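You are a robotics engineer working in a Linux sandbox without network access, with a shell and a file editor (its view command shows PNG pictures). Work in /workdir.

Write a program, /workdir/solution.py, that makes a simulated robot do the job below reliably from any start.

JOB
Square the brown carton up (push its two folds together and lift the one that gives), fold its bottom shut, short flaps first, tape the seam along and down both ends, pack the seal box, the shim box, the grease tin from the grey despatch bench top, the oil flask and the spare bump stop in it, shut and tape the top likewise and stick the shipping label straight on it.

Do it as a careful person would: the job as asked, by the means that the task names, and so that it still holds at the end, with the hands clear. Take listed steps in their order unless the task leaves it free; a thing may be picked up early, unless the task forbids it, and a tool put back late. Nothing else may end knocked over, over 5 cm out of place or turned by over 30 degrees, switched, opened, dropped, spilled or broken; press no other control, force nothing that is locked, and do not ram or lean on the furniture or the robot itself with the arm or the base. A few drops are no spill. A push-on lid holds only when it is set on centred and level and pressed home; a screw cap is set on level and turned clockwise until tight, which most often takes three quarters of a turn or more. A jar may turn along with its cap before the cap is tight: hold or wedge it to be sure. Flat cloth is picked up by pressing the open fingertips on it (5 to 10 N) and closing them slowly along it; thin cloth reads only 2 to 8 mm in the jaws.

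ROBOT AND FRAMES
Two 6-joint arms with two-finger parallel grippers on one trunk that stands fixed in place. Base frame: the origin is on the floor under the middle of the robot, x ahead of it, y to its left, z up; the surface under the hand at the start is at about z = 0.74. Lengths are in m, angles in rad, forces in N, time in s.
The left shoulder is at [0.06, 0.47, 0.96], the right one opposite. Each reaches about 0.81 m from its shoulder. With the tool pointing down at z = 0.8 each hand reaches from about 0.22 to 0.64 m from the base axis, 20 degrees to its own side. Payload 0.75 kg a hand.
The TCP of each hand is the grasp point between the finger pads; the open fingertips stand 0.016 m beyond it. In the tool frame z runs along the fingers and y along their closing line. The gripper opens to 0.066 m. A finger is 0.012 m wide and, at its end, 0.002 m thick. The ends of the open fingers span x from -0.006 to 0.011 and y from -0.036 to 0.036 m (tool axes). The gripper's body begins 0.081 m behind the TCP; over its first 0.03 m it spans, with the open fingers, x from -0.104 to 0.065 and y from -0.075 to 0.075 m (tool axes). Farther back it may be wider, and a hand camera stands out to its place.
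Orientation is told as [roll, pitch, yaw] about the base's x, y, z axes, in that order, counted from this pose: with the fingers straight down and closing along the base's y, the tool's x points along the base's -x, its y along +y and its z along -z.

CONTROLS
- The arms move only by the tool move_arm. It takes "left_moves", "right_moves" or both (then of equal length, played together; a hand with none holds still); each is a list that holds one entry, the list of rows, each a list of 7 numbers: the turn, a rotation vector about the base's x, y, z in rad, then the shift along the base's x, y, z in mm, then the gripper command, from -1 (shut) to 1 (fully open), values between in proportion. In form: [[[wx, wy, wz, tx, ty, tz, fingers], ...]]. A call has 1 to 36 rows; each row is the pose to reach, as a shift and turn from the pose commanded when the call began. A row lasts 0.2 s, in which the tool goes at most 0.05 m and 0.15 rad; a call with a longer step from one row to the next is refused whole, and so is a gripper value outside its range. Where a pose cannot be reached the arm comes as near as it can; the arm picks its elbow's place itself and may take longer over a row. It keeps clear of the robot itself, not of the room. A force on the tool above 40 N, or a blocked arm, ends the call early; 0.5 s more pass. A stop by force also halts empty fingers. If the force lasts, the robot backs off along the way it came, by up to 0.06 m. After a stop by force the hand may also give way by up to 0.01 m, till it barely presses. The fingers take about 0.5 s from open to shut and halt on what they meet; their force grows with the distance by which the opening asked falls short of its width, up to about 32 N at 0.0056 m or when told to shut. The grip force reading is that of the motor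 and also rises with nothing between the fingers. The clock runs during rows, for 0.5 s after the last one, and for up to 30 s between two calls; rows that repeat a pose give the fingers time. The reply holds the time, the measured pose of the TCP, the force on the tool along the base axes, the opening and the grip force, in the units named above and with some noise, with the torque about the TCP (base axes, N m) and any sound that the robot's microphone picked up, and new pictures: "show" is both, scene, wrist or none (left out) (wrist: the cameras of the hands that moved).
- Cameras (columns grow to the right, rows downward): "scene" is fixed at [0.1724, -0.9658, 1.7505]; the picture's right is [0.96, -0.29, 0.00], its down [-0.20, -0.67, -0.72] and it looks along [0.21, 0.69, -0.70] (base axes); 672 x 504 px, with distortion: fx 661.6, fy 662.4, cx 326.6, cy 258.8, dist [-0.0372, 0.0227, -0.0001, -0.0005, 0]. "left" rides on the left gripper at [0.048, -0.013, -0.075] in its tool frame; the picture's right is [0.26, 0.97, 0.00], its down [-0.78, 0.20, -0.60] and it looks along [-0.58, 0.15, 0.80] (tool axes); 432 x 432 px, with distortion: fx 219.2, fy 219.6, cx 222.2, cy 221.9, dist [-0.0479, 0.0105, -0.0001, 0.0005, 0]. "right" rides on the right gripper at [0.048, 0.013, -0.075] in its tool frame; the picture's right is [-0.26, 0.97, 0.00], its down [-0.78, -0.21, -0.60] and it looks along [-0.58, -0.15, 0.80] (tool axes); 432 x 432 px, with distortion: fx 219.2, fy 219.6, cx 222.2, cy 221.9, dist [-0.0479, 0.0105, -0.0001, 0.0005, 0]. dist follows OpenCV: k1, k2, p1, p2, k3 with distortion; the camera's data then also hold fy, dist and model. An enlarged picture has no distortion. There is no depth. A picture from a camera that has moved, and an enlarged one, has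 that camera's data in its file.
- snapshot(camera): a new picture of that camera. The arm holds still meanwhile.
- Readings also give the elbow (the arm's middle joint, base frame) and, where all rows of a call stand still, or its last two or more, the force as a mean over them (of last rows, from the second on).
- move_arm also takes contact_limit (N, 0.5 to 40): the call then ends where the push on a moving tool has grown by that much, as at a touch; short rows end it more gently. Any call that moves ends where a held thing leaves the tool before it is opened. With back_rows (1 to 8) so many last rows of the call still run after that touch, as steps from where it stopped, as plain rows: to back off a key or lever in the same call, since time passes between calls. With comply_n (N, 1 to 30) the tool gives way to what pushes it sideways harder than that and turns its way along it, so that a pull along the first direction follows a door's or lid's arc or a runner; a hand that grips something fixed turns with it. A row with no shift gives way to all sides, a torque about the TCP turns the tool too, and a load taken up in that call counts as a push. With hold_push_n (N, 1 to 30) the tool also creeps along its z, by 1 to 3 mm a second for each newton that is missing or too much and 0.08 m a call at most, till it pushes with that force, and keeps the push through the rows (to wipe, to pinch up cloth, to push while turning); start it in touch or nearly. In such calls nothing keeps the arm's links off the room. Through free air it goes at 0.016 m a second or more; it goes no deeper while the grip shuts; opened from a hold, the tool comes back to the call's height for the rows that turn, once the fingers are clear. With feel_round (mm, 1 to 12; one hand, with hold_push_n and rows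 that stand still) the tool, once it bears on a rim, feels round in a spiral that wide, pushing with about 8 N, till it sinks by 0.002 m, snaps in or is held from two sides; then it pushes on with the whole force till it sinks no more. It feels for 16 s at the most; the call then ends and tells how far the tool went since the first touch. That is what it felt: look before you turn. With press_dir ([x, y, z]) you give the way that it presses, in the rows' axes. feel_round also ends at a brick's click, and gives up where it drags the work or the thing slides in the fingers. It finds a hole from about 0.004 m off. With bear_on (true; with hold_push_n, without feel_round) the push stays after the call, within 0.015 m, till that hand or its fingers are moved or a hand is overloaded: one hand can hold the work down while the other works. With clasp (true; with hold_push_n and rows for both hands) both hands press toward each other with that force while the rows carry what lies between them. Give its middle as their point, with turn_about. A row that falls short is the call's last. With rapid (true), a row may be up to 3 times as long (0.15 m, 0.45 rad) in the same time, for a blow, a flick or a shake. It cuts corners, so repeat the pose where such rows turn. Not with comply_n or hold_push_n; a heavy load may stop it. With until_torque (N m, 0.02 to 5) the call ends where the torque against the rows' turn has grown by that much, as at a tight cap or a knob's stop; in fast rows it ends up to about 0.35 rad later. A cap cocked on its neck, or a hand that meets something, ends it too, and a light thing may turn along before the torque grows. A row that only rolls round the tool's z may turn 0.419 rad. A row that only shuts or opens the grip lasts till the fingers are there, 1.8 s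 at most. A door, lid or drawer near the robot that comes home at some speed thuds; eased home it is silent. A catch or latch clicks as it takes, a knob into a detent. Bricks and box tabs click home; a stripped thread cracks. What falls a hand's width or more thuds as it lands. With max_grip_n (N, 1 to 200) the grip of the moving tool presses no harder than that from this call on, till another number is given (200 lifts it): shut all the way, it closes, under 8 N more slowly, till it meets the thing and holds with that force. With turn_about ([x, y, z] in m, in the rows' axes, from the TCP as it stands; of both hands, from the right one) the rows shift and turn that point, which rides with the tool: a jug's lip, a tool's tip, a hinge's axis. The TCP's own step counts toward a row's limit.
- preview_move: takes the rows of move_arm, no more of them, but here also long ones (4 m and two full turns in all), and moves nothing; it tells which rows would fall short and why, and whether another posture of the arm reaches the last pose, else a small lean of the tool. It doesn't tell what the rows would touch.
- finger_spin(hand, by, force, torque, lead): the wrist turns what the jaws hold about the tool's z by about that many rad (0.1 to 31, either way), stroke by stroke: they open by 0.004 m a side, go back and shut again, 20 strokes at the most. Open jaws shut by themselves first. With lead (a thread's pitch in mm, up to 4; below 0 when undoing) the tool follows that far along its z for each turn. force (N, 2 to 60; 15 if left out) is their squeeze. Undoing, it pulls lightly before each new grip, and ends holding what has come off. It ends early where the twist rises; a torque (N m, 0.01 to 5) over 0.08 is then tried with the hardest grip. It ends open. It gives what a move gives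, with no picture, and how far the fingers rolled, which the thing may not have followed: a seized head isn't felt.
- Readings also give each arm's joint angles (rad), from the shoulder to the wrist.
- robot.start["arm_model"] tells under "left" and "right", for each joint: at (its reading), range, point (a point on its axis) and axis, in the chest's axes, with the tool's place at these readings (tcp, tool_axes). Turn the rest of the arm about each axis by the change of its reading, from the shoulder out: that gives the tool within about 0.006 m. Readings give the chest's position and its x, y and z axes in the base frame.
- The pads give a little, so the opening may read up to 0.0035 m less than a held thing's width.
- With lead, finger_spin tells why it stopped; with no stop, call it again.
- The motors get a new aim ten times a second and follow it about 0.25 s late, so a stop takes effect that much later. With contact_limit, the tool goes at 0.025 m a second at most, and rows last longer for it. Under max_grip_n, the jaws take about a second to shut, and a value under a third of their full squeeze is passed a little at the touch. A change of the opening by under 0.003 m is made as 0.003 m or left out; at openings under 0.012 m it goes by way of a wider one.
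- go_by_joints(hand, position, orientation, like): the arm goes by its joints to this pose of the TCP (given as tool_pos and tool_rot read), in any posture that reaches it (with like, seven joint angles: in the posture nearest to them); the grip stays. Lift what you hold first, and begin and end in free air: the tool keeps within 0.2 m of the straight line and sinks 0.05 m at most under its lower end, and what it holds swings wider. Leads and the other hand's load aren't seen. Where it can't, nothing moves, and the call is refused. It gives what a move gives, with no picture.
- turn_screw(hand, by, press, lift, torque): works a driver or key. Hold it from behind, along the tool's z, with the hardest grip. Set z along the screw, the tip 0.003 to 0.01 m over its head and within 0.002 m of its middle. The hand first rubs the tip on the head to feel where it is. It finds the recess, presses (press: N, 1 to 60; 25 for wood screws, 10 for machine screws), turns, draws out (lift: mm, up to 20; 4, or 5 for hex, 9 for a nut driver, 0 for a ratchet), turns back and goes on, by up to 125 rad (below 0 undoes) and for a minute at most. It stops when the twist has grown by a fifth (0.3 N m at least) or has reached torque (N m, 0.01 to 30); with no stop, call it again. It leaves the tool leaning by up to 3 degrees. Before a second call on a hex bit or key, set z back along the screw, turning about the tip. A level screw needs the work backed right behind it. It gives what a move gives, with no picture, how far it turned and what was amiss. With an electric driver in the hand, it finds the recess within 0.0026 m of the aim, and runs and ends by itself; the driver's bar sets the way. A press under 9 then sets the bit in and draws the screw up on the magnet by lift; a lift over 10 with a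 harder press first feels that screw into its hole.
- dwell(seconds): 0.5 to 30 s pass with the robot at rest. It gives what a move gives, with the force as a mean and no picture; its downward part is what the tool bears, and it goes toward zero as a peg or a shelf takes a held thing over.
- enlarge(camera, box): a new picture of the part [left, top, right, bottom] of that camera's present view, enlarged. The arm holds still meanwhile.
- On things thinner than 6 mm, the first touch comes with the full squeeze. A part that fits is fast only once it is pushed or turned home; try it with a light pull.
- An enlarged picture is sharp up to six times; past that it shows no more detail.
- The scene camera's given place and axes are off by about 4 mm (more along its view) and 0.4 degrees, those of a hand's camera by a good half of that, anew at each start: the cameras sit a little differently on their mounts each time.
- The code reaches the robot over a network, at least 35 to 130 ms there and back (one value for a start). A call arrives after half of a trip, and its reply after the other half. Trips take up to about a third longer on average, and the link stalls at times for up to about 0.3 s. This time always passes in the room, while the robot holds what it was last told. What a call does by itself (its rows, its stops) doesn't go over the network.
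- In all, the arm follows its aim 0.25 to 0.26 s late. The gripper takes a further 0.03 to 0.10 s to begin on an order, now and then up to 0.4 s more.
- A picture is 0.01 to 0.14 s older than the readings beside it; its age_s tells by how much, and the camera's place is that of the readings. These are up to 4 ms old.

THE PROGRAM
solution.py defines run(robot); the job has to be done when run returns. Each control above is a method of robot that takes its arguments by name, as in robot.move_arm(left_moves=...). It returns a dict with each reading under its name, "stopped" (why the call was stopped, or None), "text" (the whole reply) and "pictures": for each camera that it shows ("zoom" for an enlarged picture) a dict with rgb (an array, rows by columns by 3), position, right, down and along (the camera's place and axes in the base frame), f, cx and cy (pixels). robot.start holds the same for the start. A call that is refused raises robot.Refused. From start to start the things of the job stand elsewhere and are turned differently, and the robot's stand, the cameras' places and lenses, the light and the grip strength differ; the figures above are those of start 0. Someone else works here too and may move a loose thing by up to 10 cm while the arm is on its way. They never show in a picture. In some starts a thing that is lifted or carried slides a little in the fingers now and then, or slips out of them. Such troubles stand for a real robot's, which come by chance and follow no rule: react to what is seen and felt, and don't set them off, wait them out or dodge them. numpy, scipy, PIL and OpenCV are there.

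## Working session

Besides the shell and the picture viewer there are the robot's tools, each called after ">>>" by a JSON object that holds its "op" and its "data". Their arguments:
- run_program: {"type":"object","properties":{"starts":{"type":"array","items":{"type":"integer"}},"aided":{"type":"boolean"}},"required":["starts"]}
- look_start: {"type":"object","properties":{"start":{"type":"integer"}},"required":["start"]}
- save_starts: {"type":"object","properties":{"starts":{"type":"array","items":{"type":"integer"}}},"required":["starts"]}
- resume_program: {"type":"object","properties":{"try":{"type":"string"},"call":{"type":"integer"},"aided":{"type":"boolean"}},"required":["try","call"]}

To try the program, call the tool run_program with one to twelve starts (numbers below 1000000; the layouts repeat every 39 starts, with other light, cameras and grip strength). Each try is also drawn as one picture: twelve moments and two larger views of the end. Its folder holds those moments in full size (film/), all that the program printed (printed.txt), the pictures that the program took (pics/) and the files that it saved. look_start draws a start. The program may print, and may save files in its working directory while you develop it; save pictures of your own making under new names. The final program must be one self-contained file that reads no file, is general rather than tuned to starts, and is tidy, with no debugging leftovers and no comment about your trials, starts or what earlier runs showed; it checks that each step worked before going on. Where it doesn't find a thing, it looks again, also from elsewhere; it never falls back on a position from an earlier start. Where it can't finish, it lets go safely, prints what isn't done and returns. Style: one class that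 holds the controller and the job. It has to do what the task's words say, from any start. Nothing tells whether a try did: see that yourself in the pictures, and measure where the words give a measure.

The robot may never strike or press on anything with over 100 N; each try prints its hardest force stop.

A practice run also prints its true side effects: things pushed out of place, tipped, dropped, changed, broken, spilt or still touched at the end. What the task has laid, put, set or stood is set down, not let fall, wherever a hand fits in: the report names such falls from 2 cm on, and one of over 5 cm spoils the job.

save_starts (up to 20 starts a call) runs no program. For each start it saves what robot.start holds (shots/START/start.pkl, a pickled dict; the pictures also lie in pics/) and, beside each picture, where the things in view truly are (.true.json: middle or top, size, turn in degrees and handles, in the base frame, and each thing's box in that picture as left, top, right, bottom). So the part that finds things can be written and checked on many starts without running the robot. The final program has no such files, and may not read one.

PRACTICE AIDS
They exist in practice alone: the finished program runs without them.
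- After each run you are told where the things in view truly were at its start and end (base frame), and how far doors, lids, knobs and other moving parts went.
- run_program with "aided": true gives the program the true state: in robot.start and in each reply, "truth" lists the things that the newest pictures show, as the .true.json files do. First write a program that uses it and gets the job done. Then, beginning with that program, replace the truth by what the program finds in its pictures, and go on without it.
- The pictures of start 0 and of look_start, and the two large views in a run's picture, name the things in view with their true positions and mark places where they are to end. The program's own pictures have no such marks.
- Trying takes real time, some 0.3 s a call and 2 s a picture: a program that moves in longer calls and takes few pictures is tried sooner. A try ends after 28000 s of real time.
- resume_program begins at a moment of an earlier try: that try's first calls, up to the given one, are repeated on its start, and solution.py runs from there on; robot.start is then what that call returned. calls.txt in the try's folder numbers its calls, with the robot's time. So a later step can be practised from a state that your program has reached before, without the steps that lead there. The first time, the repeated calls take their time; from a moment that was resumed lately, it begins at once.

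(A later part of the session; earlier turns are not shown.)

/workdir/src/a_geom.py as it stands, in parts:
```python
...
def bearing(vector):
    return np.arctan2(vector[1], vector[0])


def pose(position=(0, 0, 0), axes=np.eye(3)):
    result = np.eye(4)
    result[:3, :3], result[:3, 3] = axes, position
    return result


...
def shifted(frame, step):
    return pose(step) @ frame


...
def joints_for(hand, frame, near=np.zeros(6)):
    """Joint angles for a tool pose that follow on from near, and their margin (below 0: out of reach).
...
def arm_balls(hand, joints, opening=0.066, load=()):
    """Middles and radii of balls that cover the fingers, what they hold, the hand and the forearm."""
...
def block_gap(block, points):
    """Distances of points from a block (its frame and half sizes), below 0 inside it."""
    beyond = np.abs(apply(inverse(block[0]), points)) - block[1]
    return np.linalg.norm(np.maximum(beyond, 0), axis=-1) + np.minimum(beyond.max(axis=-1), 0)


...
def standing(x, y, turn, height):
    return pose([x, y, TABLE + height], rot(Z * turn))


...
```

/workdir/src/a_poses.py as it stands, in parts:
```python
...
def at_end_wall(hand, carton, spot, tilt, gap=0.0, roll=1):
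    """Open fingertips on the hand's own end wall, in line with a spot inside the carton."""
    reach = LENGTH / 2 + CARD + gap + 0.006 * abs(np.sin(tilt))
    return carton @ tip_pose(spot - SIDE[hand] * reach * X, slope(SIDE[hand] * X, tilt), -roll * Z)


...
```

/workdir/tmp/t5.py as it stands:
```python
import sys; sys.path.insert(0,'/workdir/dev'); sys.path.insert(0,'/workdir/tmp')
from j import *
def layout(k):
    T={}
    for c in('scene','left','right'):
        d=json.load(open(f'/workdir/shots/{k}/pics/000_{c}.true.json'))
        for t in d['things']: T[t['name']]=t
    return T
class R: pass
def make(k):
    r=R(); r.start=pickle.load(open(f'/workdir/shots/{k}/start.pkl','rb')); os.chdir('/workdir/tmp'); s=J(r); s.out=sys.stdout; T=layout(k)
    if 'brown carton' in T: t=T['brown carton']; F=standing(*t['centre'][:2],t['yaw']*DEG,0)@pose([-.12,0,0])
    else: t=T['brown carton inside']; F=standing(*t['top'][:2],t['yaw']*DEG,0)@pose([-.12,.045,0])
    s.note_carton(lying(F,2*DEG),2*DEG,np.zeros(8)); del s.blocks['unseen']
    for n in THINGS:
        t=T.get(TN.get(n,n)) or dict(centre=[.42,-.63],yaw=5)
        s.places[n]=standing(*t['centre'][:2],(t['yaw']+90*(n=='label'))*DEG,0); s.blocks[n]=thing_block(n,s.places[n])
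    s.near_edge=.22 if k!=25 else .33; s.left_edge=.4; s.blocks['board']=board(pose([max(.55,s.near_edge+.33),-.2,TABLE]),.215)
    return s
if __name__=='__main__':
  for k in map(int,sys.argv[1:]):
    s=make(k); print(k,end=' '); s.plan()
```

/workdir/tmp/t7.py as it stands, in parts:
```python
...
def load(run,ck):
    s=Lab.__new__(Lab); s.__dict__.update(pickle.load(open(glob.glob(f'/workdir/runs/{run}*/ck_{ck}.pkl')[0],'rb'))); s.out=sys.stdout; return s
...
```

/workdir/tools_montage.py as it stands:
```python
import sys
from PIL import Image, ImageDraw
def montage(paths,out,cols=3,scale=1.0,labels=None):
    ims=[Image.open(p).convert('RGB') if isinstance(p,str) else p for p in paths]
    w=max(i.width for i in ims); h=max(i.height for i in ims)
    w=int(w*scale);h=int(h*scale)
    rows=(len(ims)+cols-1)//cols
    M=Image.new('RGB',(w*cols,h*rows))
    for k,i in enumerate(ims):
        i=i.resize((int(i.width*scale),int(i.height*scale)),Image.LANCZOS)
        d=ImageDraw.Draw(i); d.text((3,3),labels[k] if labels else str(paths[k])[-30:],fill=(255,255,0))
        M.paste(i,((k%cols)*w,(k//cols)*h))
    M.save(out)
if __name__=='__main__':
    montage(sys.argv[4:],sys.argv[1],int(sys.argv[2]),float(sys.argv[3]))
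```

```bash
cd /workdir; cat dev/j.py dev/lab.py cfg.sh log.sh res.sh; cat dev/cfg.json; cat solution.py; ls runs/065_start0 runs/065_start0/film | head -80
```

```text
from lab import *
import traceback,functools
CFG=json.load(open('/workdir/dev/cfg.json'))
TN={'label':'shipping label','tape gun':'red tape gun'}
def where(e): return [f'{x.name}' for x in traceback.extract_tb(e.__traceback__) if '_cls' in x.filename][-5:]
class J(Lab):
    verbose=False
    def call(s,name,**k):
        r=Packer.call(s,name,**k); s.n+=1; s.take(r); s.raw=r
        ex=[l[:200] for l in r['text'].split('\n') if not l.startswith(('time_s','left_','right_','chest','left joints','right joints','taken','stops so')) and name!='enlarge']
        if ex: s.p('text',ex)
        if name=='move_arm':
            F={h:np.linalg.norm(r[h+'_force']) for h in SIDE}
            who=[x.name for x in traceback.extract_stack() if '_cls' in x.filename and x.name not in('move','play','swing','roll','call')][-1]
            if (s.verbose and who!='travel') or max(F.values())>24: s.st(' ',who,f'{s.span():.4f}')
            if who in CFG.get('film',[]): s.film()
        return r
    def move(s,**k):
        who=[x.name for x in traceback.extract_stack() if '_cls' in x.filename and x.name not in('roll',)][-1]
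        P={h:np.reshape(k[h],(-1,4,4)) for h in SIDE if h in k}; n=max([1]+[len(p) for p in P.values()]); st=CFG.get('split',{}).get(who)
        if not st or n==1: return super().move(**k)
        for i in range(0,n,st): super().move(**{**k,**{h:p[i:i+st] for h,p in P.items()},'free':k.get('free',()) if i+st>=n else ()})
    def film(s):
        P=s.carton[:3,3]; r=CFG.get('r',.24); keep=dict(s.state); s.truth={}
        if not hasattr(s,'sc'): s.sc={k:v for k,v in s.robot.snapshot(camera='scene')['pictures']['scene'].items() if k not in('rgb','truth')}; s.n+=1
        q=apply(inverse(camera_pose(s.sc)),P); u=q[:2]/q[2]*s.sc['f']+[s.sc['cx'],s.sc['cy']]; w=r/q[2]*s.sc['f']; u=np.clip(u,w,[672-w,504-w])
        s.call('enlarge',camera='scene',box=[int(a) for a in np.r_[u-w,u+w]]); C,th,f=s.tell('   film',())
        if C is not None: s.p('      tips',*[(apply(inverse(C)@s.tool(h),FINGERTIP)*1e3).round(0) for h in SIDE])
    def locate(s,*a,**k):
        before=s.carton; s.truth={k:v for k,v in s.truth.items() if not any(w in k for w in('wall','flap','carton'))}; s.tag='locate'
        try: share=super().locate(*a,**k)
        finally:
            C,th,f=s.true_carton(); s.tag=''
            if C is not None:
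                if C[:3,2]@s.carton[:3,2]<0: C=C@pose(axes=rot(X*np.pi)); f=f[[6,5,4,7,2,1,0,3]]; th=np.pi-th
                d=difference(C,s.carton)*[1e3,1e3,1e3,57.3,57.3,57.3]; m=difference(before,s.carton)*[1e3,1e3,1e3,57.3,57.3,57.3]
                s.p('locate',s.carton[:2,3],f'{bearing(s.carton[:,0])/DEG:.0f} err',d.round(0)[[0,1,2,5]],'moved',m.round(0)[[0,1,5]],f'th {s.corner/DEG:.0f}/{th/DEG:.0f}',(s.flaps[:4]/DEG).round(0).astype(int),(f/DEG).round(0).astype(int))
        s.p(f'  share {share:.2f}'); return share
    def find_near(s,name,views,*a):
        P=super().find_near(name,views,*a); t=s.truth.get(TN.get(name,name))
        if P is None: s.p('find',name,'NONE',t and t['centre'])
        elif t: s.p('find',name,P[:2,3],f'{bearing(P[:,0])/DEG:.0f} err',((P[:2,3]-t['centre'][:2])*1e3).round(0),f"{wrap(bearing(P[:,0])/DEG-t['yaw']-90*(name=='label'),180):.0f}" if 'tin' not in name and 'bump' not in name else '',f"tilt {t['tilt']}" if t['tilt'] else '')
        return P
    def recover(s,e):
        s.p('RECOVER',e,where(e)); s.st()
        if CFG.get('fatal'): raise KeyboardInterrupt
        return super().recover(e)
    def plan(s):
        t=time.time(); super().plan(); f=lambda P:f'({P[0,3]:.2f},{P[1,3]:.2f},{bearing(P[:,0])/DEG:.0f})'
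        s.p('plan',f(s.fold_place),f(s.work_place),f(s.pack_place),f'edges {s.near_edge:.2f} {s.left_edge:.2f} t {time.time()-t:.1f}',[n for n in SLOTS if not s.ready(n,s.places[n])])
    def set_down(s,hand,place):
        s.p('set_down',hand,s.held[hand][0],place[:2,3]); return super().set_down(hand,place)
    def gun_true(s,guess):
        t=s.truth['red tape gun']; hb=np.array([.1535,.0625,.029])
        def res(x):
            G=nudged(guess,x); R=G[:3,:3]
            return np.r_[(apply(G,[0,0,.029])-t['centre'])*1e3,(apply(G,[-.094,-.0165,.029])-t['handles'][0])*1e3,np.degrees(np.arccos(np.clip(R[2,2],-1,1)))-t['tilt'],
              np.degrees(wrap(np.arctan2(R[1,0],R[0,0])-DEG*t['yaw']))*np.hypot(R[0,0],R[1,0]),(2*np.abs(R[2])@hb-np.diff(t['foot_top_z'])[0])*500,x[3:]]
        return nudged(guess,least_squares(res,np.zeros(6)).x)
    def gun_note(s,tag):
        if 'red tape gun' in s.fresh:
            G=s.gun_true(s.tool('right')@s.held['right'][1]); g=inverse(G)@s.tool('right')
            s.p(tag,'gun in hand',(difference(gun_grasp(52,-.043,.022),g)*[1e3,1e3,1e3,57.3,57.3,57.3]).round(1)); return inverse(g)
    if not hasattr(Packer,'sight_gun'):
      def sight_gun(s):
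        got=None
        for k,(x,z,dip,turn) in enumerate(((.16,.16,90,0),(.14,.09,90,60),(.14,.09,90,-60),(.16,.12,90,0))):
            G=gun_frame(s.carton,x,z,dip); G=turned(G,Z*turn*DEG,apply(G,ROLLER)); T=G@inverse(s.held['right'][1])
            if joints_for('right',T)[1]<.05: s.p('no',k); continue
            s.travel(right=T); s.tag=f'gun{k}'
            for c in('left','scene'):
                s.picture(c); s.views[-1].update(held=s.held['right'][1],carton=s.carton); g=s.gun_note(f'{k} {c}'); got=got if g is None else g
        s.tag=''
        if got is not None: s.held['right']='tape gun',got
    def steps(s):
        S=super().steps(); k=[x[0] for x in S].index('square'); return S[:k]+[('drag',s.drag)]+S[k:]
if CFG.get('patch'): exec(compile(open(f"/workdir/dev/{CFG['patch']}.py").read(),'patch_cls','exec'))
def run(robot):
    res=CFG.get('resume'); s=J(robot,resume=res); go=not res; s.verbose=False
    try:
        for name,step,*a in s.steps():
            if go:
                s.verbose=name in CFG.get('verbose',[]); t=time.time(); s.attempt(step,*a); s.ck(name); s.p(f'  real {time.time()-t:.0f}')
                if name==CFG.get('stop'): break
            go=go or name==res[1]
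        s.withdraw(*SIDE); s.p('END')
    except Trouble as e: s.p('TROUBLE',e,where(e)); s.st()
    except KeyboardInterrupt: pass
    except Exception: s.p(traceback.format_exc()[-1500:])
    s.save()
"""dev wrapper round src/*: logging, truth, checkpoints"""
from scipy.optimize import least_squares
import glob,pickle,os,sys,json,time
for _f in sorted(glob.glob('/workdir/src/*.py')):
    if os.path.basename(_f)[0] in 'ab': exec(compile(open(_f).read(),_f,'exec'))
_fs=[f for f in sorted(glob.glob('/workdir/src/*.py')) if os.path.basename(f)[0] not in 'abz']
_t=''.join(open(f).read() for f in _fs); open('/workdir/tmp/_cls.py','w').write(_t); exec(compile(_t,'/workdir/tmp/_cls.py','exec'))
np.set_printoptions(precision=3,suppress=True,linewidth=200)
WALLS=('front','right','back','left')
NOSAVE=('robot','out','views','raw')
class Lab(Packer):
    def __init__(s,robot,resume=None):
        s.robot=robot; s.out=open('log.txt','w'); s.views=[]
        if resume:
            s.__dict__.update(pickle.load(open(glob.glob(f'/workdir/runs/{resume[0]}*/ck_{resume[1]}.pkl')[0],'rb'))); s.state.update(robot.start); return
        super().__init__(robot); s.n=0; s.truth={}; s.true_flaps=np.zeros(8); s.take(robot.start)
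    def dry(s): return 'Fake' in str(s.robot)
    def p(s,*a): print(f'[{s.n} {s.state.get("time_s"):.0f}]',*a,file=s.out,flush=True)
    def take(s,r):
        s.fresh={t['name'].replace('brown carton ','').replace('brown ',''):t for t in r.get('truth',[]) or []}; s.truth.update(s.fresh)
    def call(s,name,**k):
        r=super().call(name,**k); s.n+=1; s.take(r); s.raw=r
        ex=[l[:160] for l in r['text'].split('\n') if not l.startswith(('time_s','left_','right_','chest','left joints','right joints','taken','stops so')) and name!='enlarge']
        if ex: s.p('text',ex)
        return r
    def picture(s,camera,box=None):
        v=super().picture(camera,box); v['n']=s.n
        s.views.append(dict(n=s.n,camera=camera,box=box,picture=next(iter(s.raw['pictures'].values())),state={k:a for k,a in s.state.items() if k not in('pictures','text','truth')},truth=s.fresh,tag=getattr(s,'tag',''))); return v
    def st(s,*a,hands=SIDE):
        s.p(*a,*[f"{h[0].upper()} {s.tool(h)[:3,3]} e{((s.tool(h)-s.goal[h])[:3,3]*1e3).round(0)} F{np.round(s.state[h+'_force']).astype(int)} o{s.state[h+'_opening']:.4f}" for h in hands])
    def true_carton(s):
        """frame with z to the bottom flaps, corner angle, flaps (bottom, top)"""
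        T=s.truth; th=[T[w]['now'] if w!='back wall' else 180-T[w]['now'] for w in('left wall','right wall','back wall') if w in T]; th=np.mean(th)*DEG if th else np.pi/2
        names=['carton','right wall','back wall','left wall']+[f'{w} {e} flap' for e in('bottom','top') for w in WALLS]
        for k,n in enumerate(names[4:]):
            if n in T: s.true_flaps[k]=T[n]['now']*DEG
        M=carton_panels(np.eye(4),th,s.true_flaps)[0]; K=[k for k,n in enumerate(names) if n in T]
        if len(K)<3: return None,th,s.true_flaps
        A=M[K]; B=np.array([T[names[k]]['centre'] for k in K]); R=Rotation.align_vectors(B-B.mean(0),A-A.mean(0))[0].as_matrix()
        return pose(B.mean(0)-R@A.mean(0),R),th,s.true_flaps.copy()
    def tell(s,tag='',cams=('scene',)):
        if cams: s.truth={}
        for c in cams: s.picture(c)
        C,th,f=s.true_carton(); T=s.truth; fl=' '.join(e[0]+'['+' '.join(f"{T[f'{w} {e} flap']['now']:.0f}" if f'{w} {e} flap' in T else '?' for w in WALLS)+']' for e in('bottom','top'))
        s.p(tag,*(() if C is None else ('TRUE',C[:3,3],f'{bearing(C[:3,0])/DEG:.1f}','z',C[:3,2].round(2))),f'th{th/DEG:.0f}',fl); return C,th,f
    def ck(s,name):
        s.call('dwell',seconds=0.5); d={k:v for k,v in s.__dict__.items() if k not in NOSAVE}; d['state']={k:v for k,v in s.state.items() if k!='pictures'}
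        pickle.dump(d,open(f'ck_{name}.pkl','wb')); s.p('CK',name,s.n)
    def save(s): pickle.dump(dict(views=s.views,**{k:v for k,v in s.__dict__.items() if k in('errors','grey','mount','fold')}),open('views.pkl','wb'))
class Replay(Lab):
    """offline access to the pictures of a run"""
    def __init__(s,run):
        s.dir=glob.glob(f'/workdir/runs/{run}')[0]; d=pickle.load(open(s.dir+'/views.pkl','rb')); s.saved=d.pop('views'); s.__dict__.update(d); s.n=0; s.out=sys.stdout; s.truth={}; s.true_flaps=np.zeros(8)
        for v in s.saved: s.truth.update(v['truth'])
    def call(s,name,**k): return dict(pictures={'x':s.cur['picture']})
    def get(s,v):
        s.cur=v; s.state=v['state']; w=Packer.picture(s,v['camera']); w.update(n=v['n'],raw=v,tag=v['tag'],level=s.grey[v['camera']]); return w
def rgb_of(view):
    p=view['raw']['picture']; L=view['lens']
    return cv2.undistort(p['rgb'],L+np.diag([0,p['fy']-p['f'],0]),np.array(p['dist'],float),None,L) if 'dist' in p else p['rgb'].copy()
def sheet(ims,cols,path='/workdir/tmp/m1.png',scale=1.):
    ims=[cv2.resize(i,None,fx=scale,fy=scale,interpolation=cv2.INTER_AREA) for i in ims]
    h=max(i.shape[0] for i in ims); w=max(i.shape[1] for i in ims); M=np.zeros((h*-(-len(ims)//cols),w*cols,3),np.uint8)
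    for k,i in enumerate(ims): M[k//cols*h:k//cols*h+i.shape[0],k%cols*w:k%cols*w+i.shape[1]]=i if i.ndim==3 else i[...,None]
    cv2.imwrite(path,M[...,::-1])
def overlay(s,view,boxes):
    im=rgb_of(view); im[view['known']<.5]=im[view['known']<.5]//2+np.uint8([0,0,70])
    if boxes is not None:
        w,sp,px,n=outline(view,s.eye(view),boxes); o=warm_edges(view,px,n,2.)
        for u,k in zip(px,o): cv2.circle(im,np.round(u).astype(int).tolist(),1,(0,255,0) if np.isfinite(k) else (255,0,255),-1)
    return im
#!/bin/bash
echo "$1" > /workdir/dev/cfg.json; /workdir/mk.sh j
#!/bin/bash
# log.sh run [tail] [exclude-pattern]
for d in /workdir/runs/$1*; do echo "== $(basename $d)"; cut -c1-210 $d/log.txt | grep -vE "${3:-share|real}" | tail -${2:-40}; done
#!/bin/bash
# res.sh pattern start stop step cols scale
cd /workdir; R=$(ls -d runs/* | sort -V | tail -1); cut -c1-230 $R/log.txt | grep -v 'stops so far' | tail -${N:-60}; [ -n "$1" ] && python3 dev/m.py $(basename $R) "$@"; true
{"resume":["058_start0","stand"],"stop":"return1","fatal":true,"verbose":["long1","gun1","bottom","return1"],"film":["fold_long_flaps","run_tape"]}
import sys
sys.dont_write_bytecode=True
sys.path.insert(0,'/workdir/dev')
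from j import run
runs/065_start0:
calls.txt
ck_bottom.pkl
ck_gun1.pkl
ck_long1.pkl
ck_place1.pkl
ck_return1.pkl
ck_short1.pkl
ck_sight1.pkl
film
film.png
log.txt
pics
printed.txt
solution.py
views.pkl

runs/065_start0/film:
00_339s.png
01_365s.png
02_373s.png
03_395s.png
04_395s.png
05_417s.png
06_443s.png
07_462s.png
08_466s.png
09_496s.png
10_525s.png
11_541s.png
```

```bash
cd /workdir; ./log.sh 065 200; ls runs/065_start0/pics | grep png | head -100 | tr '\n' ' '; cat dev/m.py
```

```text
== 065_start0
[210 373] locate [ 0.377 -0.053] -85 err [ 7. -5. -0. -0.] moved [0. 1. 0.] th 88/88 [-3 87  0 87] [ -2 104  -2 103   0   0   0   0]
[211 375] CK short1 211
[224 395] locate [ 0.35  -0.119] -36 err [ 5. -5.  0. -0.] moved [-26. -39.   2.] th 88/88 [-4 87 -2 87] [-1 95 -1 95  1  0  0  0]
[237 417] locate [ 0.381 -0.082] -37 err [ 5. -5. -0. -0.] moved [ 5. -2.  1.] th 88/88 [-4 86 -2 87] [-1 93 -1 93  1  0  1  0]
[238 419] CK place1 238
[241 424]   fold_long_flaps 0.1768 L [ 0.402 -0.011  0.998] e[-1. -2.  2.] F[-5  9 -1] o0.0659 R [ 0.336 -0.183  0.994] e[ 1.  0. -0.] F[-8 -4 -2] o0.0000
[242 424]    film TRUE [ 0.375 -0.077  0.876] -36.1 z [0. 0. 1.] th88 b[-1 93 -1 93] t[1 ? 1 ?]
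[242 424]       tips [ -7.  68. 109.] [  22. -106.  105.]
[243 427]   fold_long_flaps 0.0964 L [ 0.396 -0.034  0.995] e[24. 16.  6.] F[2 5 9] o0.0659 R [ 0.373 -0.14   0.98 ] e[ 2. -5.  1.] F[ -9 -11   1] o0.0000
[244 427]    film TRUE [ 0.381 -0.076  0.876] -34.2 z [-0. -0.  1.] th88 b[45 93 25 93] t[1 ? 0 ?]
[244 427]       tips [ -0.  39. 107.] [ 21. -54.  91.]
[245 430]   fold_long_flaps 0.0417 L [ 0.363 -0.069  0.948] e[ 4. -0.  9.] F[-2  7  6] o0.0659 R [ 0.384 -0.124  0.946] e[ 3. -2.  5.] F[2 0 8] o0.0000
[246 430]    film TRUE [ 0.381 -0.076  0.876] -34.3 z [-0.  0.  1.] th88 b[87 93 84 93] t[1 -0 ? ?]
[246 430]       tips [-8. -5. 61.] [ 21. -35.  57.]
[247 431]   fold_long_flaps 0.0403 L [ 0.362 -0.07   0.943] e[ 3. -2. 12.] F[ 1 -2 10] o0.0659 R [ 0.384 -0.124  0.944] e[ 3. -2.  3.] F[2 0 6] o0.0000
[248 431]    film TRUE [ 0.381 -0.076  0.875] -34.2 z [0. 0. 1.] th88 b[89 93 90 93] t[1 ? ? -0]
[248 431]       tips [-8. -7. 56.] [ 21. -35.  55.]
[249 433]   fold_long_flaps 0.1432 L [ 0.362 -0.07   0.943] e[ 2. -2. 12.] F[ 0  3 10] o0.0659 R [ 0.401 -0.165  1.06 ] e[-1. -1.  0.] F[ 0  0 -6] o0.0000
[250 433]    film TRUE [ 0.381 -0.076  0.875] -34.1 z [0. 0. 1.] th88 b[90 93 90 93] t[1 ? ? ?]
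[250 433]       tips [-9. -7. 55.] [ 57. -59. 171.]
[251 434] CK long1 251
[255 443] find tape gun [ 0.55  -0.538] 9 err [ 3. -6.] 0 
[256 445]   pick 0.5217 L [ 0.361 -0.071  0.943] e[ 2. -2. 12.] F[-1  0 10] o0.0659 R [ 0.481 -0.565  0.797] e[-2.  0. -2.] F[-6  2  5] o0.0659
[257 446]   settle 0.5213 L [ 0.361 -0.071  0.943] e[ 2. -2. 12.] F[-1 -1 11] o0.0659 R [ 0.484 -0.565  0.8  ] e[1. 1. 1.] F[ 4 -2 -3] o0.0659
[258 448]   pick 0.5362 L [ 0.361 -0.071  0.943] e[ 1. -2. 12.] F[ 1 -1 10] o0.0659 R [ 0.511 -0.562  0.765] e[-0. -1.  0.] F[-7  2  3] o0.0659
[259 450]   pick 0.5363 L [ 0.361 -0.071  0.943] e[ 1. -2. 12.] F[ 1  0 10] o0.0659 R [ 0.51  -0.562  0.765] e[-1. -1. -0.] F[-6  1  6] o0.0218
[260 453]   take_gun 0.5046 L [ 0.361 -0.071  0.943] e[ 1. -2. 12.] F[ 0 -1 10] o0.0659 R [ 0.507 -0.561  0.958] e[-4. -0. -7.] F[  2   0 -12] o0.0218
[261 454] CK gun1 261
[261 454] no 0
[261 454] no 1
[264 462] 2 left gun in hand [ 1.2  6.3  2.8  0.6 12.7 -0.3]
[265 462] 2 scene gun in hand [ 1.1  6.9  2.2  2.7 12.5 -0.5]
[268 465] 3 left gun in hand [ 2.9  6.9 10.2  1.4 12.8 -0.4]
[269 465] 3 scene gun in hand [ 2.9  6.9 10.2  1.4 12.8 -0.4]
[270 467] CK sight1 270
[271 468]   run_tape 0.3128 L [ 0.362 -0.075  0.943] e[ 3. -7. 28.] F[ 2 -3 18] o0.0659 R [ 0.542 -0.194  1.182] e[ 1. -2.  1.] F[-13  -6 -12] o0.0218
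[272 468]    film TRUE [ 0.381 -0.076  0.876] -34.2 z [ 0. -0.  1.] th88 b[90 93 90 ?] t[1 -0 ? -0]
[272 468]       tips [ -5. -11.  55.] [199.   1. 292.]
[274 472]   run_tape 0.2323 L [ 0.362 -0.075  0.943] e[ 3. -6. 28.] F[ 1 -2 18] o0.0659 R [ 0.533 -0.2    1.059] e[-2. -0.  2.] F[ 1 -1  0] o0.0218
[275 472]    film TRUE [ 0.381 -0.076  0.876] -34.1 z [ 0. -0.  1.] th88 b[90 93 90 ?] t[1 ? ? -0]
[275 472]       tips [ -6. -10.  55.] [195.  -7. 173.]
[276 475]   run_tape 0.2065 L [ 0.362 -0.075  0.943] e[ 3. -7. 28.] F[ 0 -1 18] o0.0659 R [ 0.513 -0.179  1.056] e[ 14. -16.  -1.] F[16  2 -2] o0.0218
[277 475]    film TRUE [ 0.381 -0.076  0.876] -34.1 z [ 0. -0.  1.] th88 b[90 93 90 ?] t[1 ? ? -0]
[277 475]       tips [ -6. -10.  55.] [166.   0. 169.]
[278 480] text ['heard: rip, rip']
[278 480]   run_tape 0.1955 L [ 0.362 -0.075  0.943] e[ 3. -7. 28.] F[ 0 -1 18] o0.0659 R [ 0.435 -0.13   1.119] e[ 23. -21.  12.] F[14  3  4] o0.0238
[279 480]    film TRUE [ 0.372 -0.07   0.875] -34.3 z [-0. -0.  1.] th90 b[90 93 90 92] t[? ? ? ?]
[279 480]       tips [  6. -11.  56.] [ 90.  -3. 232.]
[280 482] text ['heard: rip']
[280 482]   run_tape 0.1665 L [ 0.344 -0.055  0.982] e[ 1.  1. -1.] F[  6 -12  -2] o0.0659 R [ 0.414 -0.112  1.126] e[ 1. -3. 20.] F[3 3 6] o0.0218
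[281 482]    film TRUE [ 0.372 -0.07   0.875] -34.3 z [-0. -0.  1.] th90 b[90 94 90 93] t[? ? ? ?]
[281 482]       tips [-21.  -4.  94.] [ 61.   0. 239.]
[282 486]   run_tape 0.1842 L [ 0.402 -0.003  0.969] e[ 0.  0. -2.] F[-1  1  2] o0.0659 R [ 0.414 -0.112  1.126] e[ 1. -3. 20.] F[3 3 5] o0.0218
[283 486]    film TRUE [ 0.372 -0.07   0.875] -34.3 z [-0. -0.  1.] th90 b[90 94 90 93] t[? ? ? ?]
[283 486]       tips [-13.  60.  82.] [ 61.  -0. 239.]
[284 489]   run_tape 0.2087 L [ 0.401 -0.005  0.939] e[-1. -1. 18.] F[ 4 -1 19] o0.0659 R [ 0.414 -0.112  1.126] e[ 1. -3. 19.] F[2 1 5] o0.0218
[285 489]    film TRUE [ 0.37  -0.073  0.875] -34.3 z [ 0. -0.  1.] th90 b[90 94 90 93] t[? ? ? ?]
[285 489]       tips [-13.  63.  53.] [ 60.   4. 239.]
[286 496] text ['heard: rip, rip, rip, rip, rip']
[286 496]   run_tape 0.2412 L [ 0.4   -0.006  0.939] e[-1. -3. 18.] F[ 2  0 19] o0.0659 R [0.194 0.051 1.072] e[ 4. -0. 11.] F[  2 -12   0] o0.0218
[287 496]    film TRUE [ 0.369 -0.074  0.875] -34.2 z [ 0. -0.  1.] th90 b[90 94 90 93] t[? ? ? ?]
[287 496]       tips [-13.  62.  52.] [-205.   16.  190.]
[288 497]   run_tape 0.2412 L [ 0.4   -0.006  0.939] e[-1. -3. 18.] F[ 1  0 18] o0.0659 R [0.194 0.051 1.072] e[ 4. -0. 11.] F[  3 -11   2] o0.0218
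[289 497]    film TRUE [ 0.369 -0.074  0.875] -34.2 z [ 0. -0.  1.] th90 b[90 94 90 93] t[? ? ? ?]
[289 497]       tips [-13.  62.  52.] [-205.   16.  190.]
[290 499] text ['heard: rip']
[290 499]   run_tape 0.2583 L [ 0.4   -0.006  0.939] e[-1. -3. 18.] F[ 1  0 18] o0.0659 R [0.177 0.064 1.073] e[3. 0. 9.] F[  3 -13  -1] o0.0218
[291 499]    film TRUE [ 0.369 -0.074  0.875] -34.2 z [ 0. -0.  1.] th90 b[90 94 90 93] t[? ? ? ?]
[291 499]       tips [-13.  62.  52.] [-227.   17.  190.]
[292 500]   run_tape 0.2629 L [ 0.4   -0.006  0.939] e[-1. -3. 18.] F[ 1  1 18] o0.0659 R [0.172 0.067 1.072] e[3. 1. 9.] F[  4 -13   0] o0.0218
[293 500]    film TRUE [ 0.369 -0.074  0.875] -34.2 z [ 0. -0.  1.] th90 b[90 94 90 93] t[? ? ? ?]
[293 500]       tips [-13.  62.  52.] [-232.   17.  190.]
[294 501]   run_tape 0.2679 L [ 0.4   -0.006  0.939] e[-1. -3. 18.] F[ 1  2 18] o0.0659 R [0.162 0.071 1.064] e[-3.  2.  1.] F[  3 -12  -5] o0.0218
[295 501]    film TRUE [ 0.369 -0.074  0.875] -34.2 z [ 0. -0.  1.] th90 b[90 94 90 93] t[? ? ? ?]
[295 501]       tips [-13.  62.  53.] [-243.   15.  181.]
[296 504] text ['heard: rip']
[296 504]   run_tape 0.2511 L [ 0.401 -0.007  0.939] e[-1. -3. 18.] F[ 1  0 16] o0.0659 R [0.175 0.073 1.048] e[-28.   9.  -1.] F[-9 19 -5] o0.0234
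[297 504]    film TRUE [ 0.37  -0.075  0.875] -34.0 z [ 0. -0.  1.] th90 b[90 94 90 93] t[? ? ? ?]
[297 504]       tips [-13.  62.  53.] [-234.   25.  165.]
[298 506] text ['heard: rip']
[298 506]   run_tape 0.2368 L [ 0.401 -0.007  0.939] e[-1. -3. 18.] F[ 0  0 16] o0.0659 R [0.176 0.072 1.014] e[-27.   8.   2.] F[-6  5  1] o0.0238
[299 506]    film TRUE [ 0.37  -0.075  0.875] -34.0 z [0. 0. 1.] th90 b[90 94 90 93] t[? ? ? ?]
[299 506]       tips [-13.  62.  53.] [-233.   23.  131.]
[300 508] text ['heard: snap']
[300 508]   run_tape 0.2145 L [ 0.401 -0.007  0.939] e[-1. -3. 18.] F[ 1  0 17] o0.0659 R [0.214 0.042 1.054] e[-16.   7.   6.] F[-4 15 -2] o0.0238
[301 508]    film TRUE [ 0.37  -0.075  0.875] -33.9 z [ 0. -0.  1.] th90 b[90 94 90 93] t[? ? ? ?]
[301 508]       tips [-13.  63.  53.] [-188.   21.  169.]
[302 512]   run_tape 0.3131 L [ 0.401 -0.007  0.939] e[-1. -3. 18.] F[ 0  0 16] o0.0659 R [0.187 0.059 1.169] e[-1.  1.  0.] F[  2 -15 -12] o0.0218
[303 512]    film TRUE [ 0.37  -0.075  0.875] -33.9 z [ 0. -0.  1.] th90 b[90 94 90 93] t[? ? ? ?]
[303 512]       tips [-13.  62.  53.] [-220.   20.  284.]
[304 514]   run_tape 0.2675 L [0.424 0.035 1.022] e[-5.  1. -0.] F[ 6 -5 -2] o0.0659 R [0.187 0.059 1.17 ] e[-1.  2.  0.] F[  2 -13 -10] o0.0218
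[305 514]    film TRUE [ 0.372 -0.072  0.875] -34.0 z [0. 0. 1.] th90 b[90 94 90 93] t[? ? ? ?]
[305 514]       tips [-17. 106. 136.] [-219.   15.  284.]
[306 516] CK bottom 306
[310 528]   return_gun 0.6355 L [0.422 0.037 1.04 ] e[-6.  4. 17.] F[-5  2 -1] o0.0659 R [ 0.51  -0.562  0.823] e[-1. -1. -1.] F[ 0  0 -2] o0.0218
[311 531]   return_gun 0.6576 L [0.423 0.037 1.04 ] e[-6.  4. 17.] F[-4  2  0] o0.0659 R [ 0.513 -0.563  0.768] e[ 2. -1.  3.] F[-6  2  5] o0.0218
[312 533]   release 0.6580 L [0.423 0.037 1.04 ] e[-6.  4. 17.] F[-4  3  1] o0.0659 R [ 0.513 -0.563  0.768] e[ 2. -2.  3.] F[ 1  0 -1] o0.0456
[313 534]   return_gun 0.6121 L [0.423 0.037 1.04 ] e[-6.  4. 17.] F[-4  2  1] o0.0659 R [ 0.497 -0.565  0.909] e[ 3. -1.  5.] F[ 0  0 -6] o0.0456
[314 536] CK return1 314
[315 541] END
246_left.png 247_right.png 248_scene.png 261_left.png 262_right.png 263_scene.png 275_left.png 276_right.png 277_scene.png 282_zoom.png 284_zoom.png 286_zoom.png 288_zoom.png 290_zoom.png 293_right.png 296_right.png 305_left.png 306_scene.png 309_left.png 310_scene.png 313_zoom.png 316_zoom.png 318_zoom.png 320_zoom.png 322_zoom.png 324_zoom.png 326_zoom.png 329_zoom.png 331_zoom.png 333_zoom.png 335_zoom.png 337_zoom.png 339_zoom.png 341_zoom.png 343_zoom.png 345_zoom.png 347_zoom.png import sys,glob,os
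sys.path.insert(0,'/workdir')
from tools_montage import montage
# usage: m.py run pattern start stop step cols scale
run=sys.argv[1]; fs=sorted(glob.glob(f'/workdir/runs/{run}*/pics/*{sys.argv[2]}*.png'))
a,b,st,cols=map(int,sys.argv[3:7]); fs=fs[a:b:st]
montage(fs,'/workdir/tmp/m1.png',cols,float(sys.argv[7]),[os.path.basename(f)[:-4] for f in fs])
```

View /workdir/runs/065_start0/film.png

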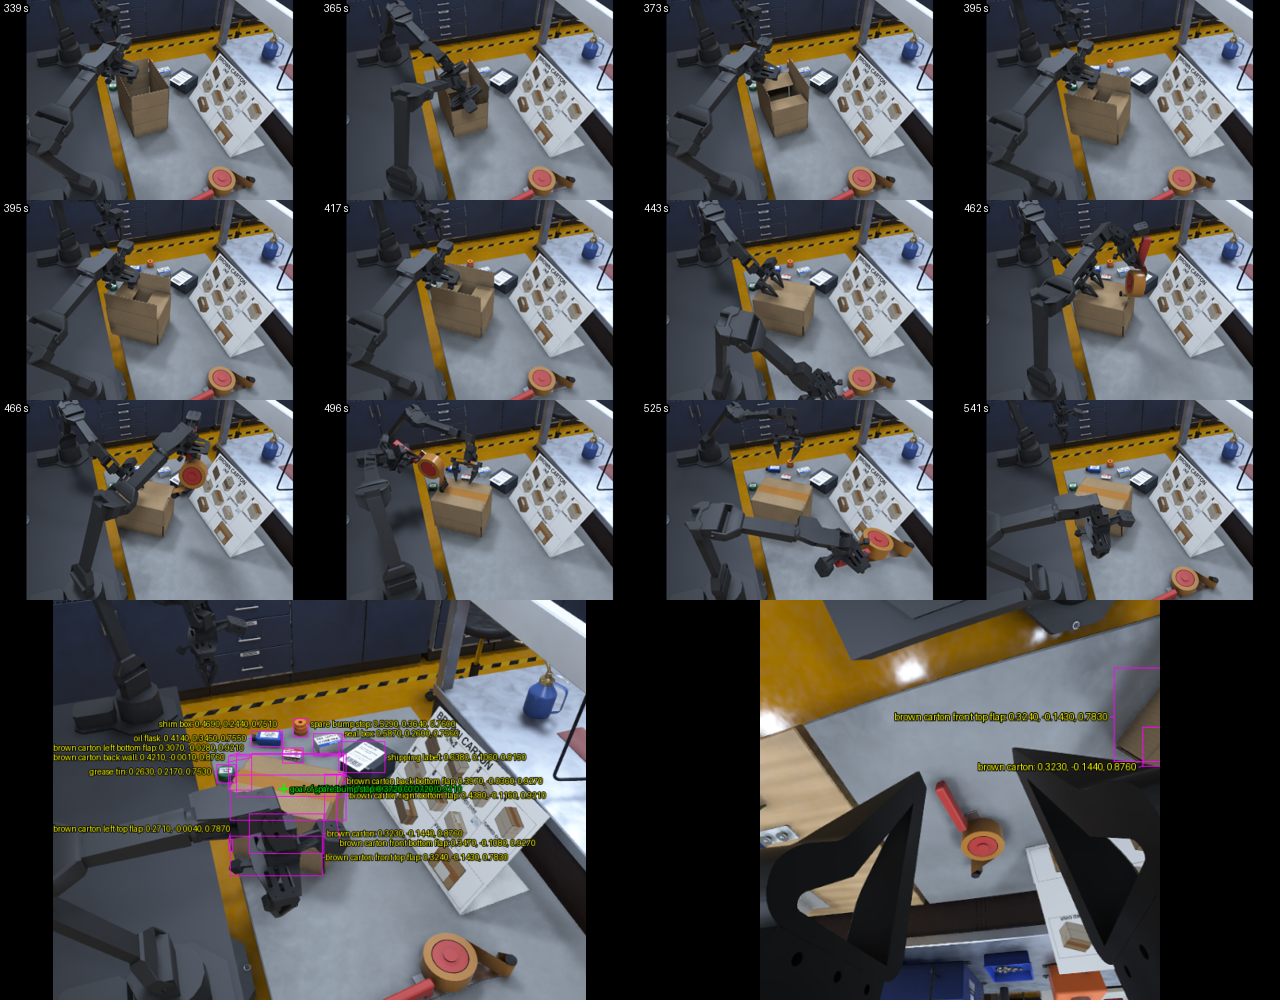

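```bash
cd /workdir; python3 dev/m.py 065 zoom 5 30 1 5 0.4; python3 -c "
from PIL import Image; print(Image.open('tmp/m1.png').size)"
```

```text
(1340, 808)
```

View /workdir/tmp/m1.png

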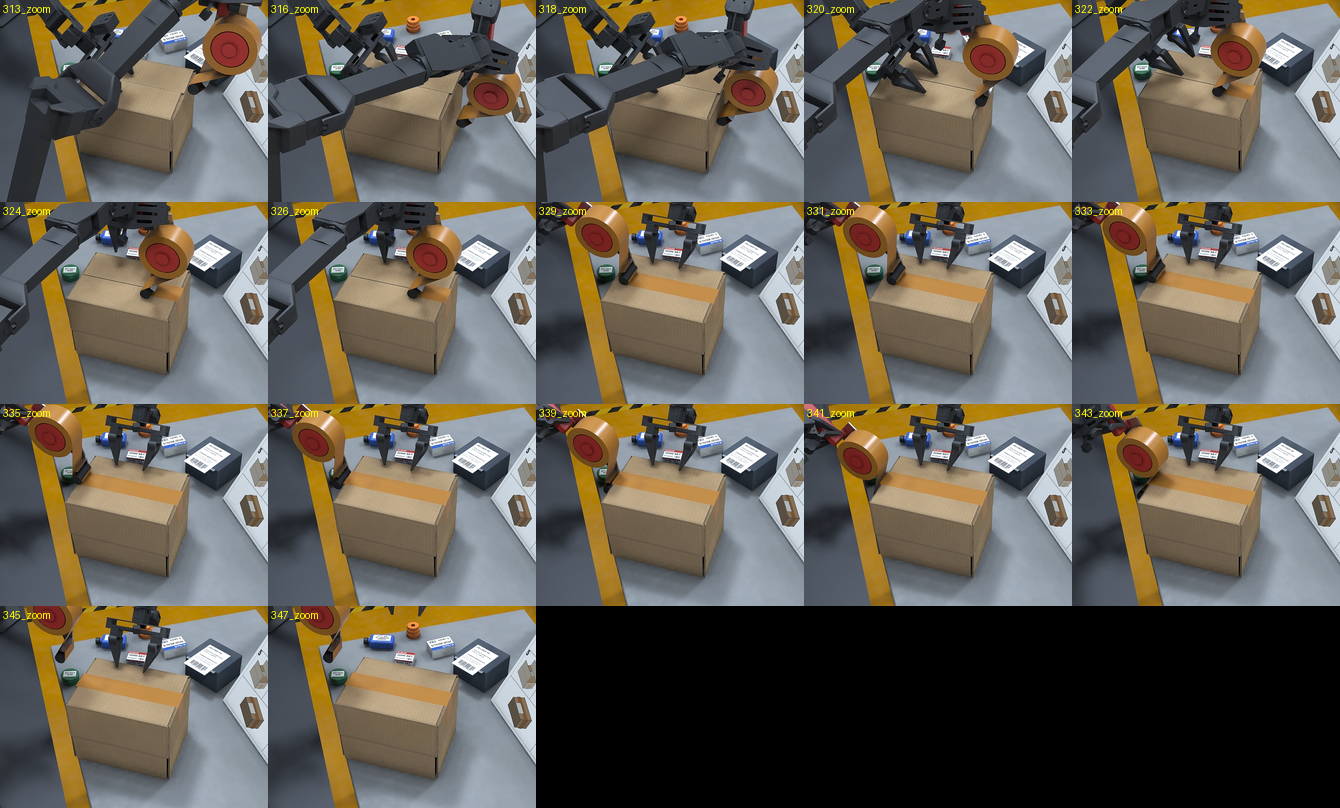

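```bash
cd /workdir; cat tmp/t7.py; cat tmp/sub.py; cat dev/p1.py; cat tmp/t6.py | head -60
```

```text
import sys; sys.path.insert(0,'/workdir/dev')
from lab import *
def load(run,ck):
    s=Lab.__new__(Lab); s.__dict__.update(pickle.load(open(glob.glob(f'/workdir/runs/{run}*/ck_{ck}.pkl')[0],'rb'))); s.out=sys.stdout; return s
if __name__=='__main__':
  for run in('050_start21','058_start0'):
    s=load(run,'square'); way,spot=standing_up(s.carton)
    for h in SIDE:
        r,t=s.clasping(h,way,spot); print(run,h,r,np.round(np.array(t)/DEG))
        print(np.array([joints_for(h,at_end_wall(h,f,spot,k,0,r))[0]/DEG for f,k in zip(way,t)]).round(0)[:,3:].T)
    way,spot=turning_over(shifted(s.work_place,FLAP[0]*Z),s.pack_place); s.flaps=np.r_[SHUT,OPEN]
    for h in SIDE: r,t=s.clasping(h,way,spot); print('turn',h,r,np.round(np.array(t)/DEG))
def sub(f,a,b):
    f='/workdir/'+f; s=open(f).read(); assert s.count(a)==1,(f,a,s.count(a)); open(f,'w').write(s.replace(a,b))
def between(f,a,b,new):
    f='/workdir/'+f; s=open(f).read(); assert s.count(a)==1,(f,a,s.count(a)); i=s.index(a); j=s.index(b,i+1) if b else len(s); open(f,'w').write(s[:i]+new+s[j:])
def on_short(hand, carton, degrees, press=0.0):
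    radius, lean = np.interp(degrees, [100, 150], [0.058, 0.066]), np.interp(degrees, [105, 150], [18, 0]) * DEG
    spot, z, x = on_flap(2 + SIDE[hand], degrees * DEG, radius, lean, press)
    tilt = rot(X * 25 * DEG)
    return carton @ tip_pose(spot + 0.035 * Y, tilt @ z, tilt @ x)
def fold_short_flaps(s):
    def hands(angles, press=0.0): return {hand: [on_short(hand, s.carton, degrees, press) for degrees in angles] for hand in SIDE}
    s.travel(grip={"left": -1, "right": -1}, **{hand: path[0] for hand, path in hands([0], -0.025).items()})
    s.move(free=SIDE, **hands([0], -0.012)); b=0
    def see(tag):
        s.picture('left'); s.picture('right'); T=s.truth; s.p(tag,[T.get(f'{w} bottom flap',{}).get('now') for w in('left','right')])
    for deep,hold in((130,0),(130,0),(130,0),(130,5),(130,10),(130,30),(130,0),(150,0),(160,0),(170,0)):
        s.move(speed=0.08, **hands(np.linspace(b, deep, 12))); see(f'deep {deep}'); 
        if deep>140: s.st()
        if hold: s.call('dwell',seconds=hold); see(f'  held {hold}')
        b=50; s.move(speed=0.1, **hands(np.linspace(deep, b, 8))); see('     rest')
    s.call('dwell',seconds=30); see('later')
    raise KeyboardInterrupt
J.fold_short_flaps=fold_short_flaps
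from t5 import *
S=420
uv=lambda P:np.round(np.c_[(.5-np.asarray(P)[:,1])*S,(.8-np.asarray(P)[:,0])*S]).astype(np.int32)
def draw(s,title,old=None):
    im=np.full((int(.68*S),int(1.3*S),3),60,np.uint8); cv2.fillConvexPoly(im,uv([[s.near_edge,s.left_edge],[.8,s.left_edge],[.8,-.8],[s.near_edge,-.8]]),(130,130,130))
    for m,r in zip(*s.taken): cv2.circle(im,uv([m])[0].tolist(),max(1,int(r*S)),(200,170,90),-1)
    def blk(b,c,th=1): cv2.polylines(im,[cv2.convexHull(uv(apply(b[0],CUBE*b[1])))],True,c,th)
    for n in('label','tape gun','board','stand','carton'): blk(s.blocks[n],(0,0,0))
    for n in SLOTS:
        if old: blk(thing_block(n,old[n]),(255,0,255)); cv2.line(im,*uv([old[n][:2,3],s.places[n][:2,3]]).tolist(),(255,0,255))
        blk(s.blocks[n],(0,255,0) if s.ready(n,s.places[n]) else (255,0,0),2)
    cv2.putText(im,title,(5,20),0,.7,(255,255,0),2); return im
class Off(J):
    def spot(s,n): return s.places[n]
    def withdraw(s,*a): pass
    def take_item(s,n,h,choose): s.held[h]=n,inverse(choose(s.places[n])); s.moves+=h[0]
    def set_down(s,h,P): n=s.held.pop(h)[0]; s.places[n]=P; s.blocks[n]=thing_block(n,P)
    def recover(s,e): s.moves+='!'
def off(s,k):
    s.__class__=Off; s.moves=''; old=dict(s.places); t=time.time()
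    try: s.clear_bench()
    except Trouble as e: print('  TROUBLE',e)
    print('  ',s.moves,[n for n in SLOTS if not s.ready(n,s.places[n])],f'{time.time()-t:.0f}s'); return draw(s,str(k),old)
if __name__=='__main__':
    ims=[]
    for k in map(int,sys.argv[1:]):
        s=make(k); print(k,end=' '); s.plan(); ims.append(off(s,k))
    sheet(ims,3)
```

```bash
cd /workdir; cat > tmp/t8.py <<'E'
from t7 import *
s=load('065_start0','return1'); print(s.pack_place[:3,3],bearing(s.pack_place[:,0])/DEG, s.flaps/DEG)
blocks=[b for n,b in s.blocks.items() if n!='carton']
for x,y,hd in((.35,-.05,-90),(.35,0,-90),(.33,0,-90),(.38,0,-90),(.35,-.05,-75)):
  P=standing(x,y,hd*DEG,ON_END); st=shifted(P,(ON_FLAPS-ON_END)*Z)
  for sgn in(1,-1):
   for h in SIDE:
    for roll in(1,-1):
      for tilt in(0,):
        out=[]; j=np.zeros(6); first=True
        for a in range(0,181,30):
            C=standing(x,y,hd*DEG,.19 if 0<a<180 else ON_FLAPS if a==0 else ON_END)@pose(axes=rot(-sgn*X*a*DEG))
            j,m=joints_for(h,at_end_wall(h,C,-.02*Z,tilt,0,roll),j); mid,r=arm_balls(h,j); c=min((block_gap(b,mid)-r).min() for b in blocks)
            out.append(f'{j[3]/DEG:.0f}/{j[4]/DEG:.0f}/{j[5]/DEG:.0f} m{m:.2f} c{c*1e3:.0f}')
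        if x==.35 and y==-.05 and hd==-90 or sgn==1: print(x,y,hd,sgn,h,roll,' | '.join(out[::2]))
E
cd tmp; python3 t8.py
```

```text
[ 0.346 -0.03   0.794] -83.0 [90. 90. 90. 90.  0.  0.  0.  0.]
0.35 -0.05 -90 1 left 1 121/80/-164 m0.19 c45 | 121/76/-98 m0.71 c103 | 120/75/-36 m0.76 c102 | 121/83/12 m0.33 c-51
0.35 -0.05 -90 1 left -1 121/81/16 m0.47 c-9 | 121/77/81 m0.70 c49 | 120/75/144 m0.53 c104 | 121/83/192 m-0.30 c3
0.35 -0.05 -90 1 right 1 105/87/-168 m0.11 c45 | 105/85/-101 m0.72 c103 | 105/84/-38 m0.74 c113 | 105/88/6 m0.36 c-51
0.35 -0.05 -90 1 right -1 105/87/11 m0.51 c-10 | 106/85/78 m0.72 c49 | 105/84/142 m0.57 c110 | 105/88/187 m-0.21 c3
0.35 -0.05 -90 -1 left 1 121/80/-164 m0.19 c45 | 117/76/-214 m-0.69 c94 | 117/74/-272 m-1.70 c89 | 121/83/-348 m-3.03 c-51
0.35 -0.05 -90 -1 left -1 121/81/16 m0.47 c-9 | 117/76/-34 m0.65 c84 | 116/74/-91 m0.72 c126 | 121/83/-168 m0.12 c3
0.35 -0.05 -90 -1 right 1 105/87/-168 m0.11 c45 | 104/84/-217 m-0.74 c108 | 103/83/-274 m-1.73 c89 | 105/88/-354 m-3.12 c-51
0.35 -0.05 -90 -1 right -1 105/87/11 m0.51 c-10 | 103/84/-37 m0.71 c103 | 103/83/-93 m0.75 c128 | 105/88/-173 m0.03 c3
0.35 0 -90 1 left 1 114/84/-166 m0.15 c37 | 114/81/-100 m0.74 c97 | 113/79/-37 m0.80 c99 | 114/86/9 m0.35 c-51
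0.35 0 -90 1 left -1 114/84/13 m0.49 c-9 | 114/81/79 m0.74 c49 | 114/79/143 m0.55 c102 | 114/86/189 m-0.25 c3
0.35 0 -90 1 right 1 114/84/-166 m0.15 c45 | 114/81/-100 m0.74 c103 | 113/79/-37 m0.80 c113 | 114/86/9 m0.35 c-51
0.35 0 -90 1 right -1 114/84/13 m0.49 c-9 | 114/81/79 m0.74 c49 | 114/79/143 m0.55 c110 | 114/86/189 m-0.25 c3
0.33 0 -90 1 left 1 115/85/-169 m0.10 c25 | 116/81/-102 m0.76 c87 | 115/80/-39 m0.75 c95 | 116/87/6 m0.36 c-51
0.33 0 -90 1 left -1 115/85/10 m0.51 c-10 | 116/81/77 m0.75 c33 | 116/80/141 m0.60 c92 | 116/87/186 m-0.20 c1
0.33 0 -90 1 right 1 115/85/-169 m0.10 c45 | 116/81/-102 m0.76 c87 | 115/80/-39 m0.75 c95 | 116/87/6 m0.36 c-51
0.33 0 -90 1 right -1 115/85/10 m0.51 c-10 | 116/81/77 m0.75 c33 | 116/80/141 m0.60 c92 | 116/87/186 m-0.20 c3
0.38 0 -90 1 left 1 111/83/-162 m0.22 c45 | 111/80/-96 m0.70 c95 | 111/79/-33 m0.76 c101 | 112/85/13 m0.33 c-51
0.38 0 -90 1 left -1 111/83/17 m0.47 c-10 | 111/80/83 m0.70 c76 | 111/79/147 m0.49 c104 | 112/84/194 m-0.33 c3
0.38 0 -90 1 right 1 111/83/-162 m0.22 c45 | 111/80/-96 m0.70 c108 | 111/79/-33 m0.76 c123 | 112/85/13 m0.33 c-51
0.38 0 -90 1 right -1 111/83/17 m0.47 c-10 | 111/80/83 m0.70 c76 | 111/79/147 m0.49 c128 | 112/84/194 m-0.33 c3
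0.35 -0.05 -75 1 left 1 148/83/-176 m-0.02 c26 | 150/75/-111 m0.43 c61 | 150/72/-50 m0.44 c65 | 149/88/1 m0.37 c-51
0.35 -0.05 -75 1 left -1 148/84/4 m0.46 c-29 | 151/75/68 m0.41 c13 | 150/71/130 m0.43 c64 | 149/87/182 m-0.12 c3
0.35 -0.05 -75 1 right 1 89/91/-154 m0.37 c45 | 89/91/-88 m0.62 c108 | 89/91/-26 m0.61 c123 | 89/90/22 m0.29 c-51
0.35 -0.05 -75 1 right -1 89/91/26 m0.41 c-9 | 89/91/91 m0.62 c103 | 89/91/154 m0.36 c128 | 89/90/202 m-0.48 c3
```

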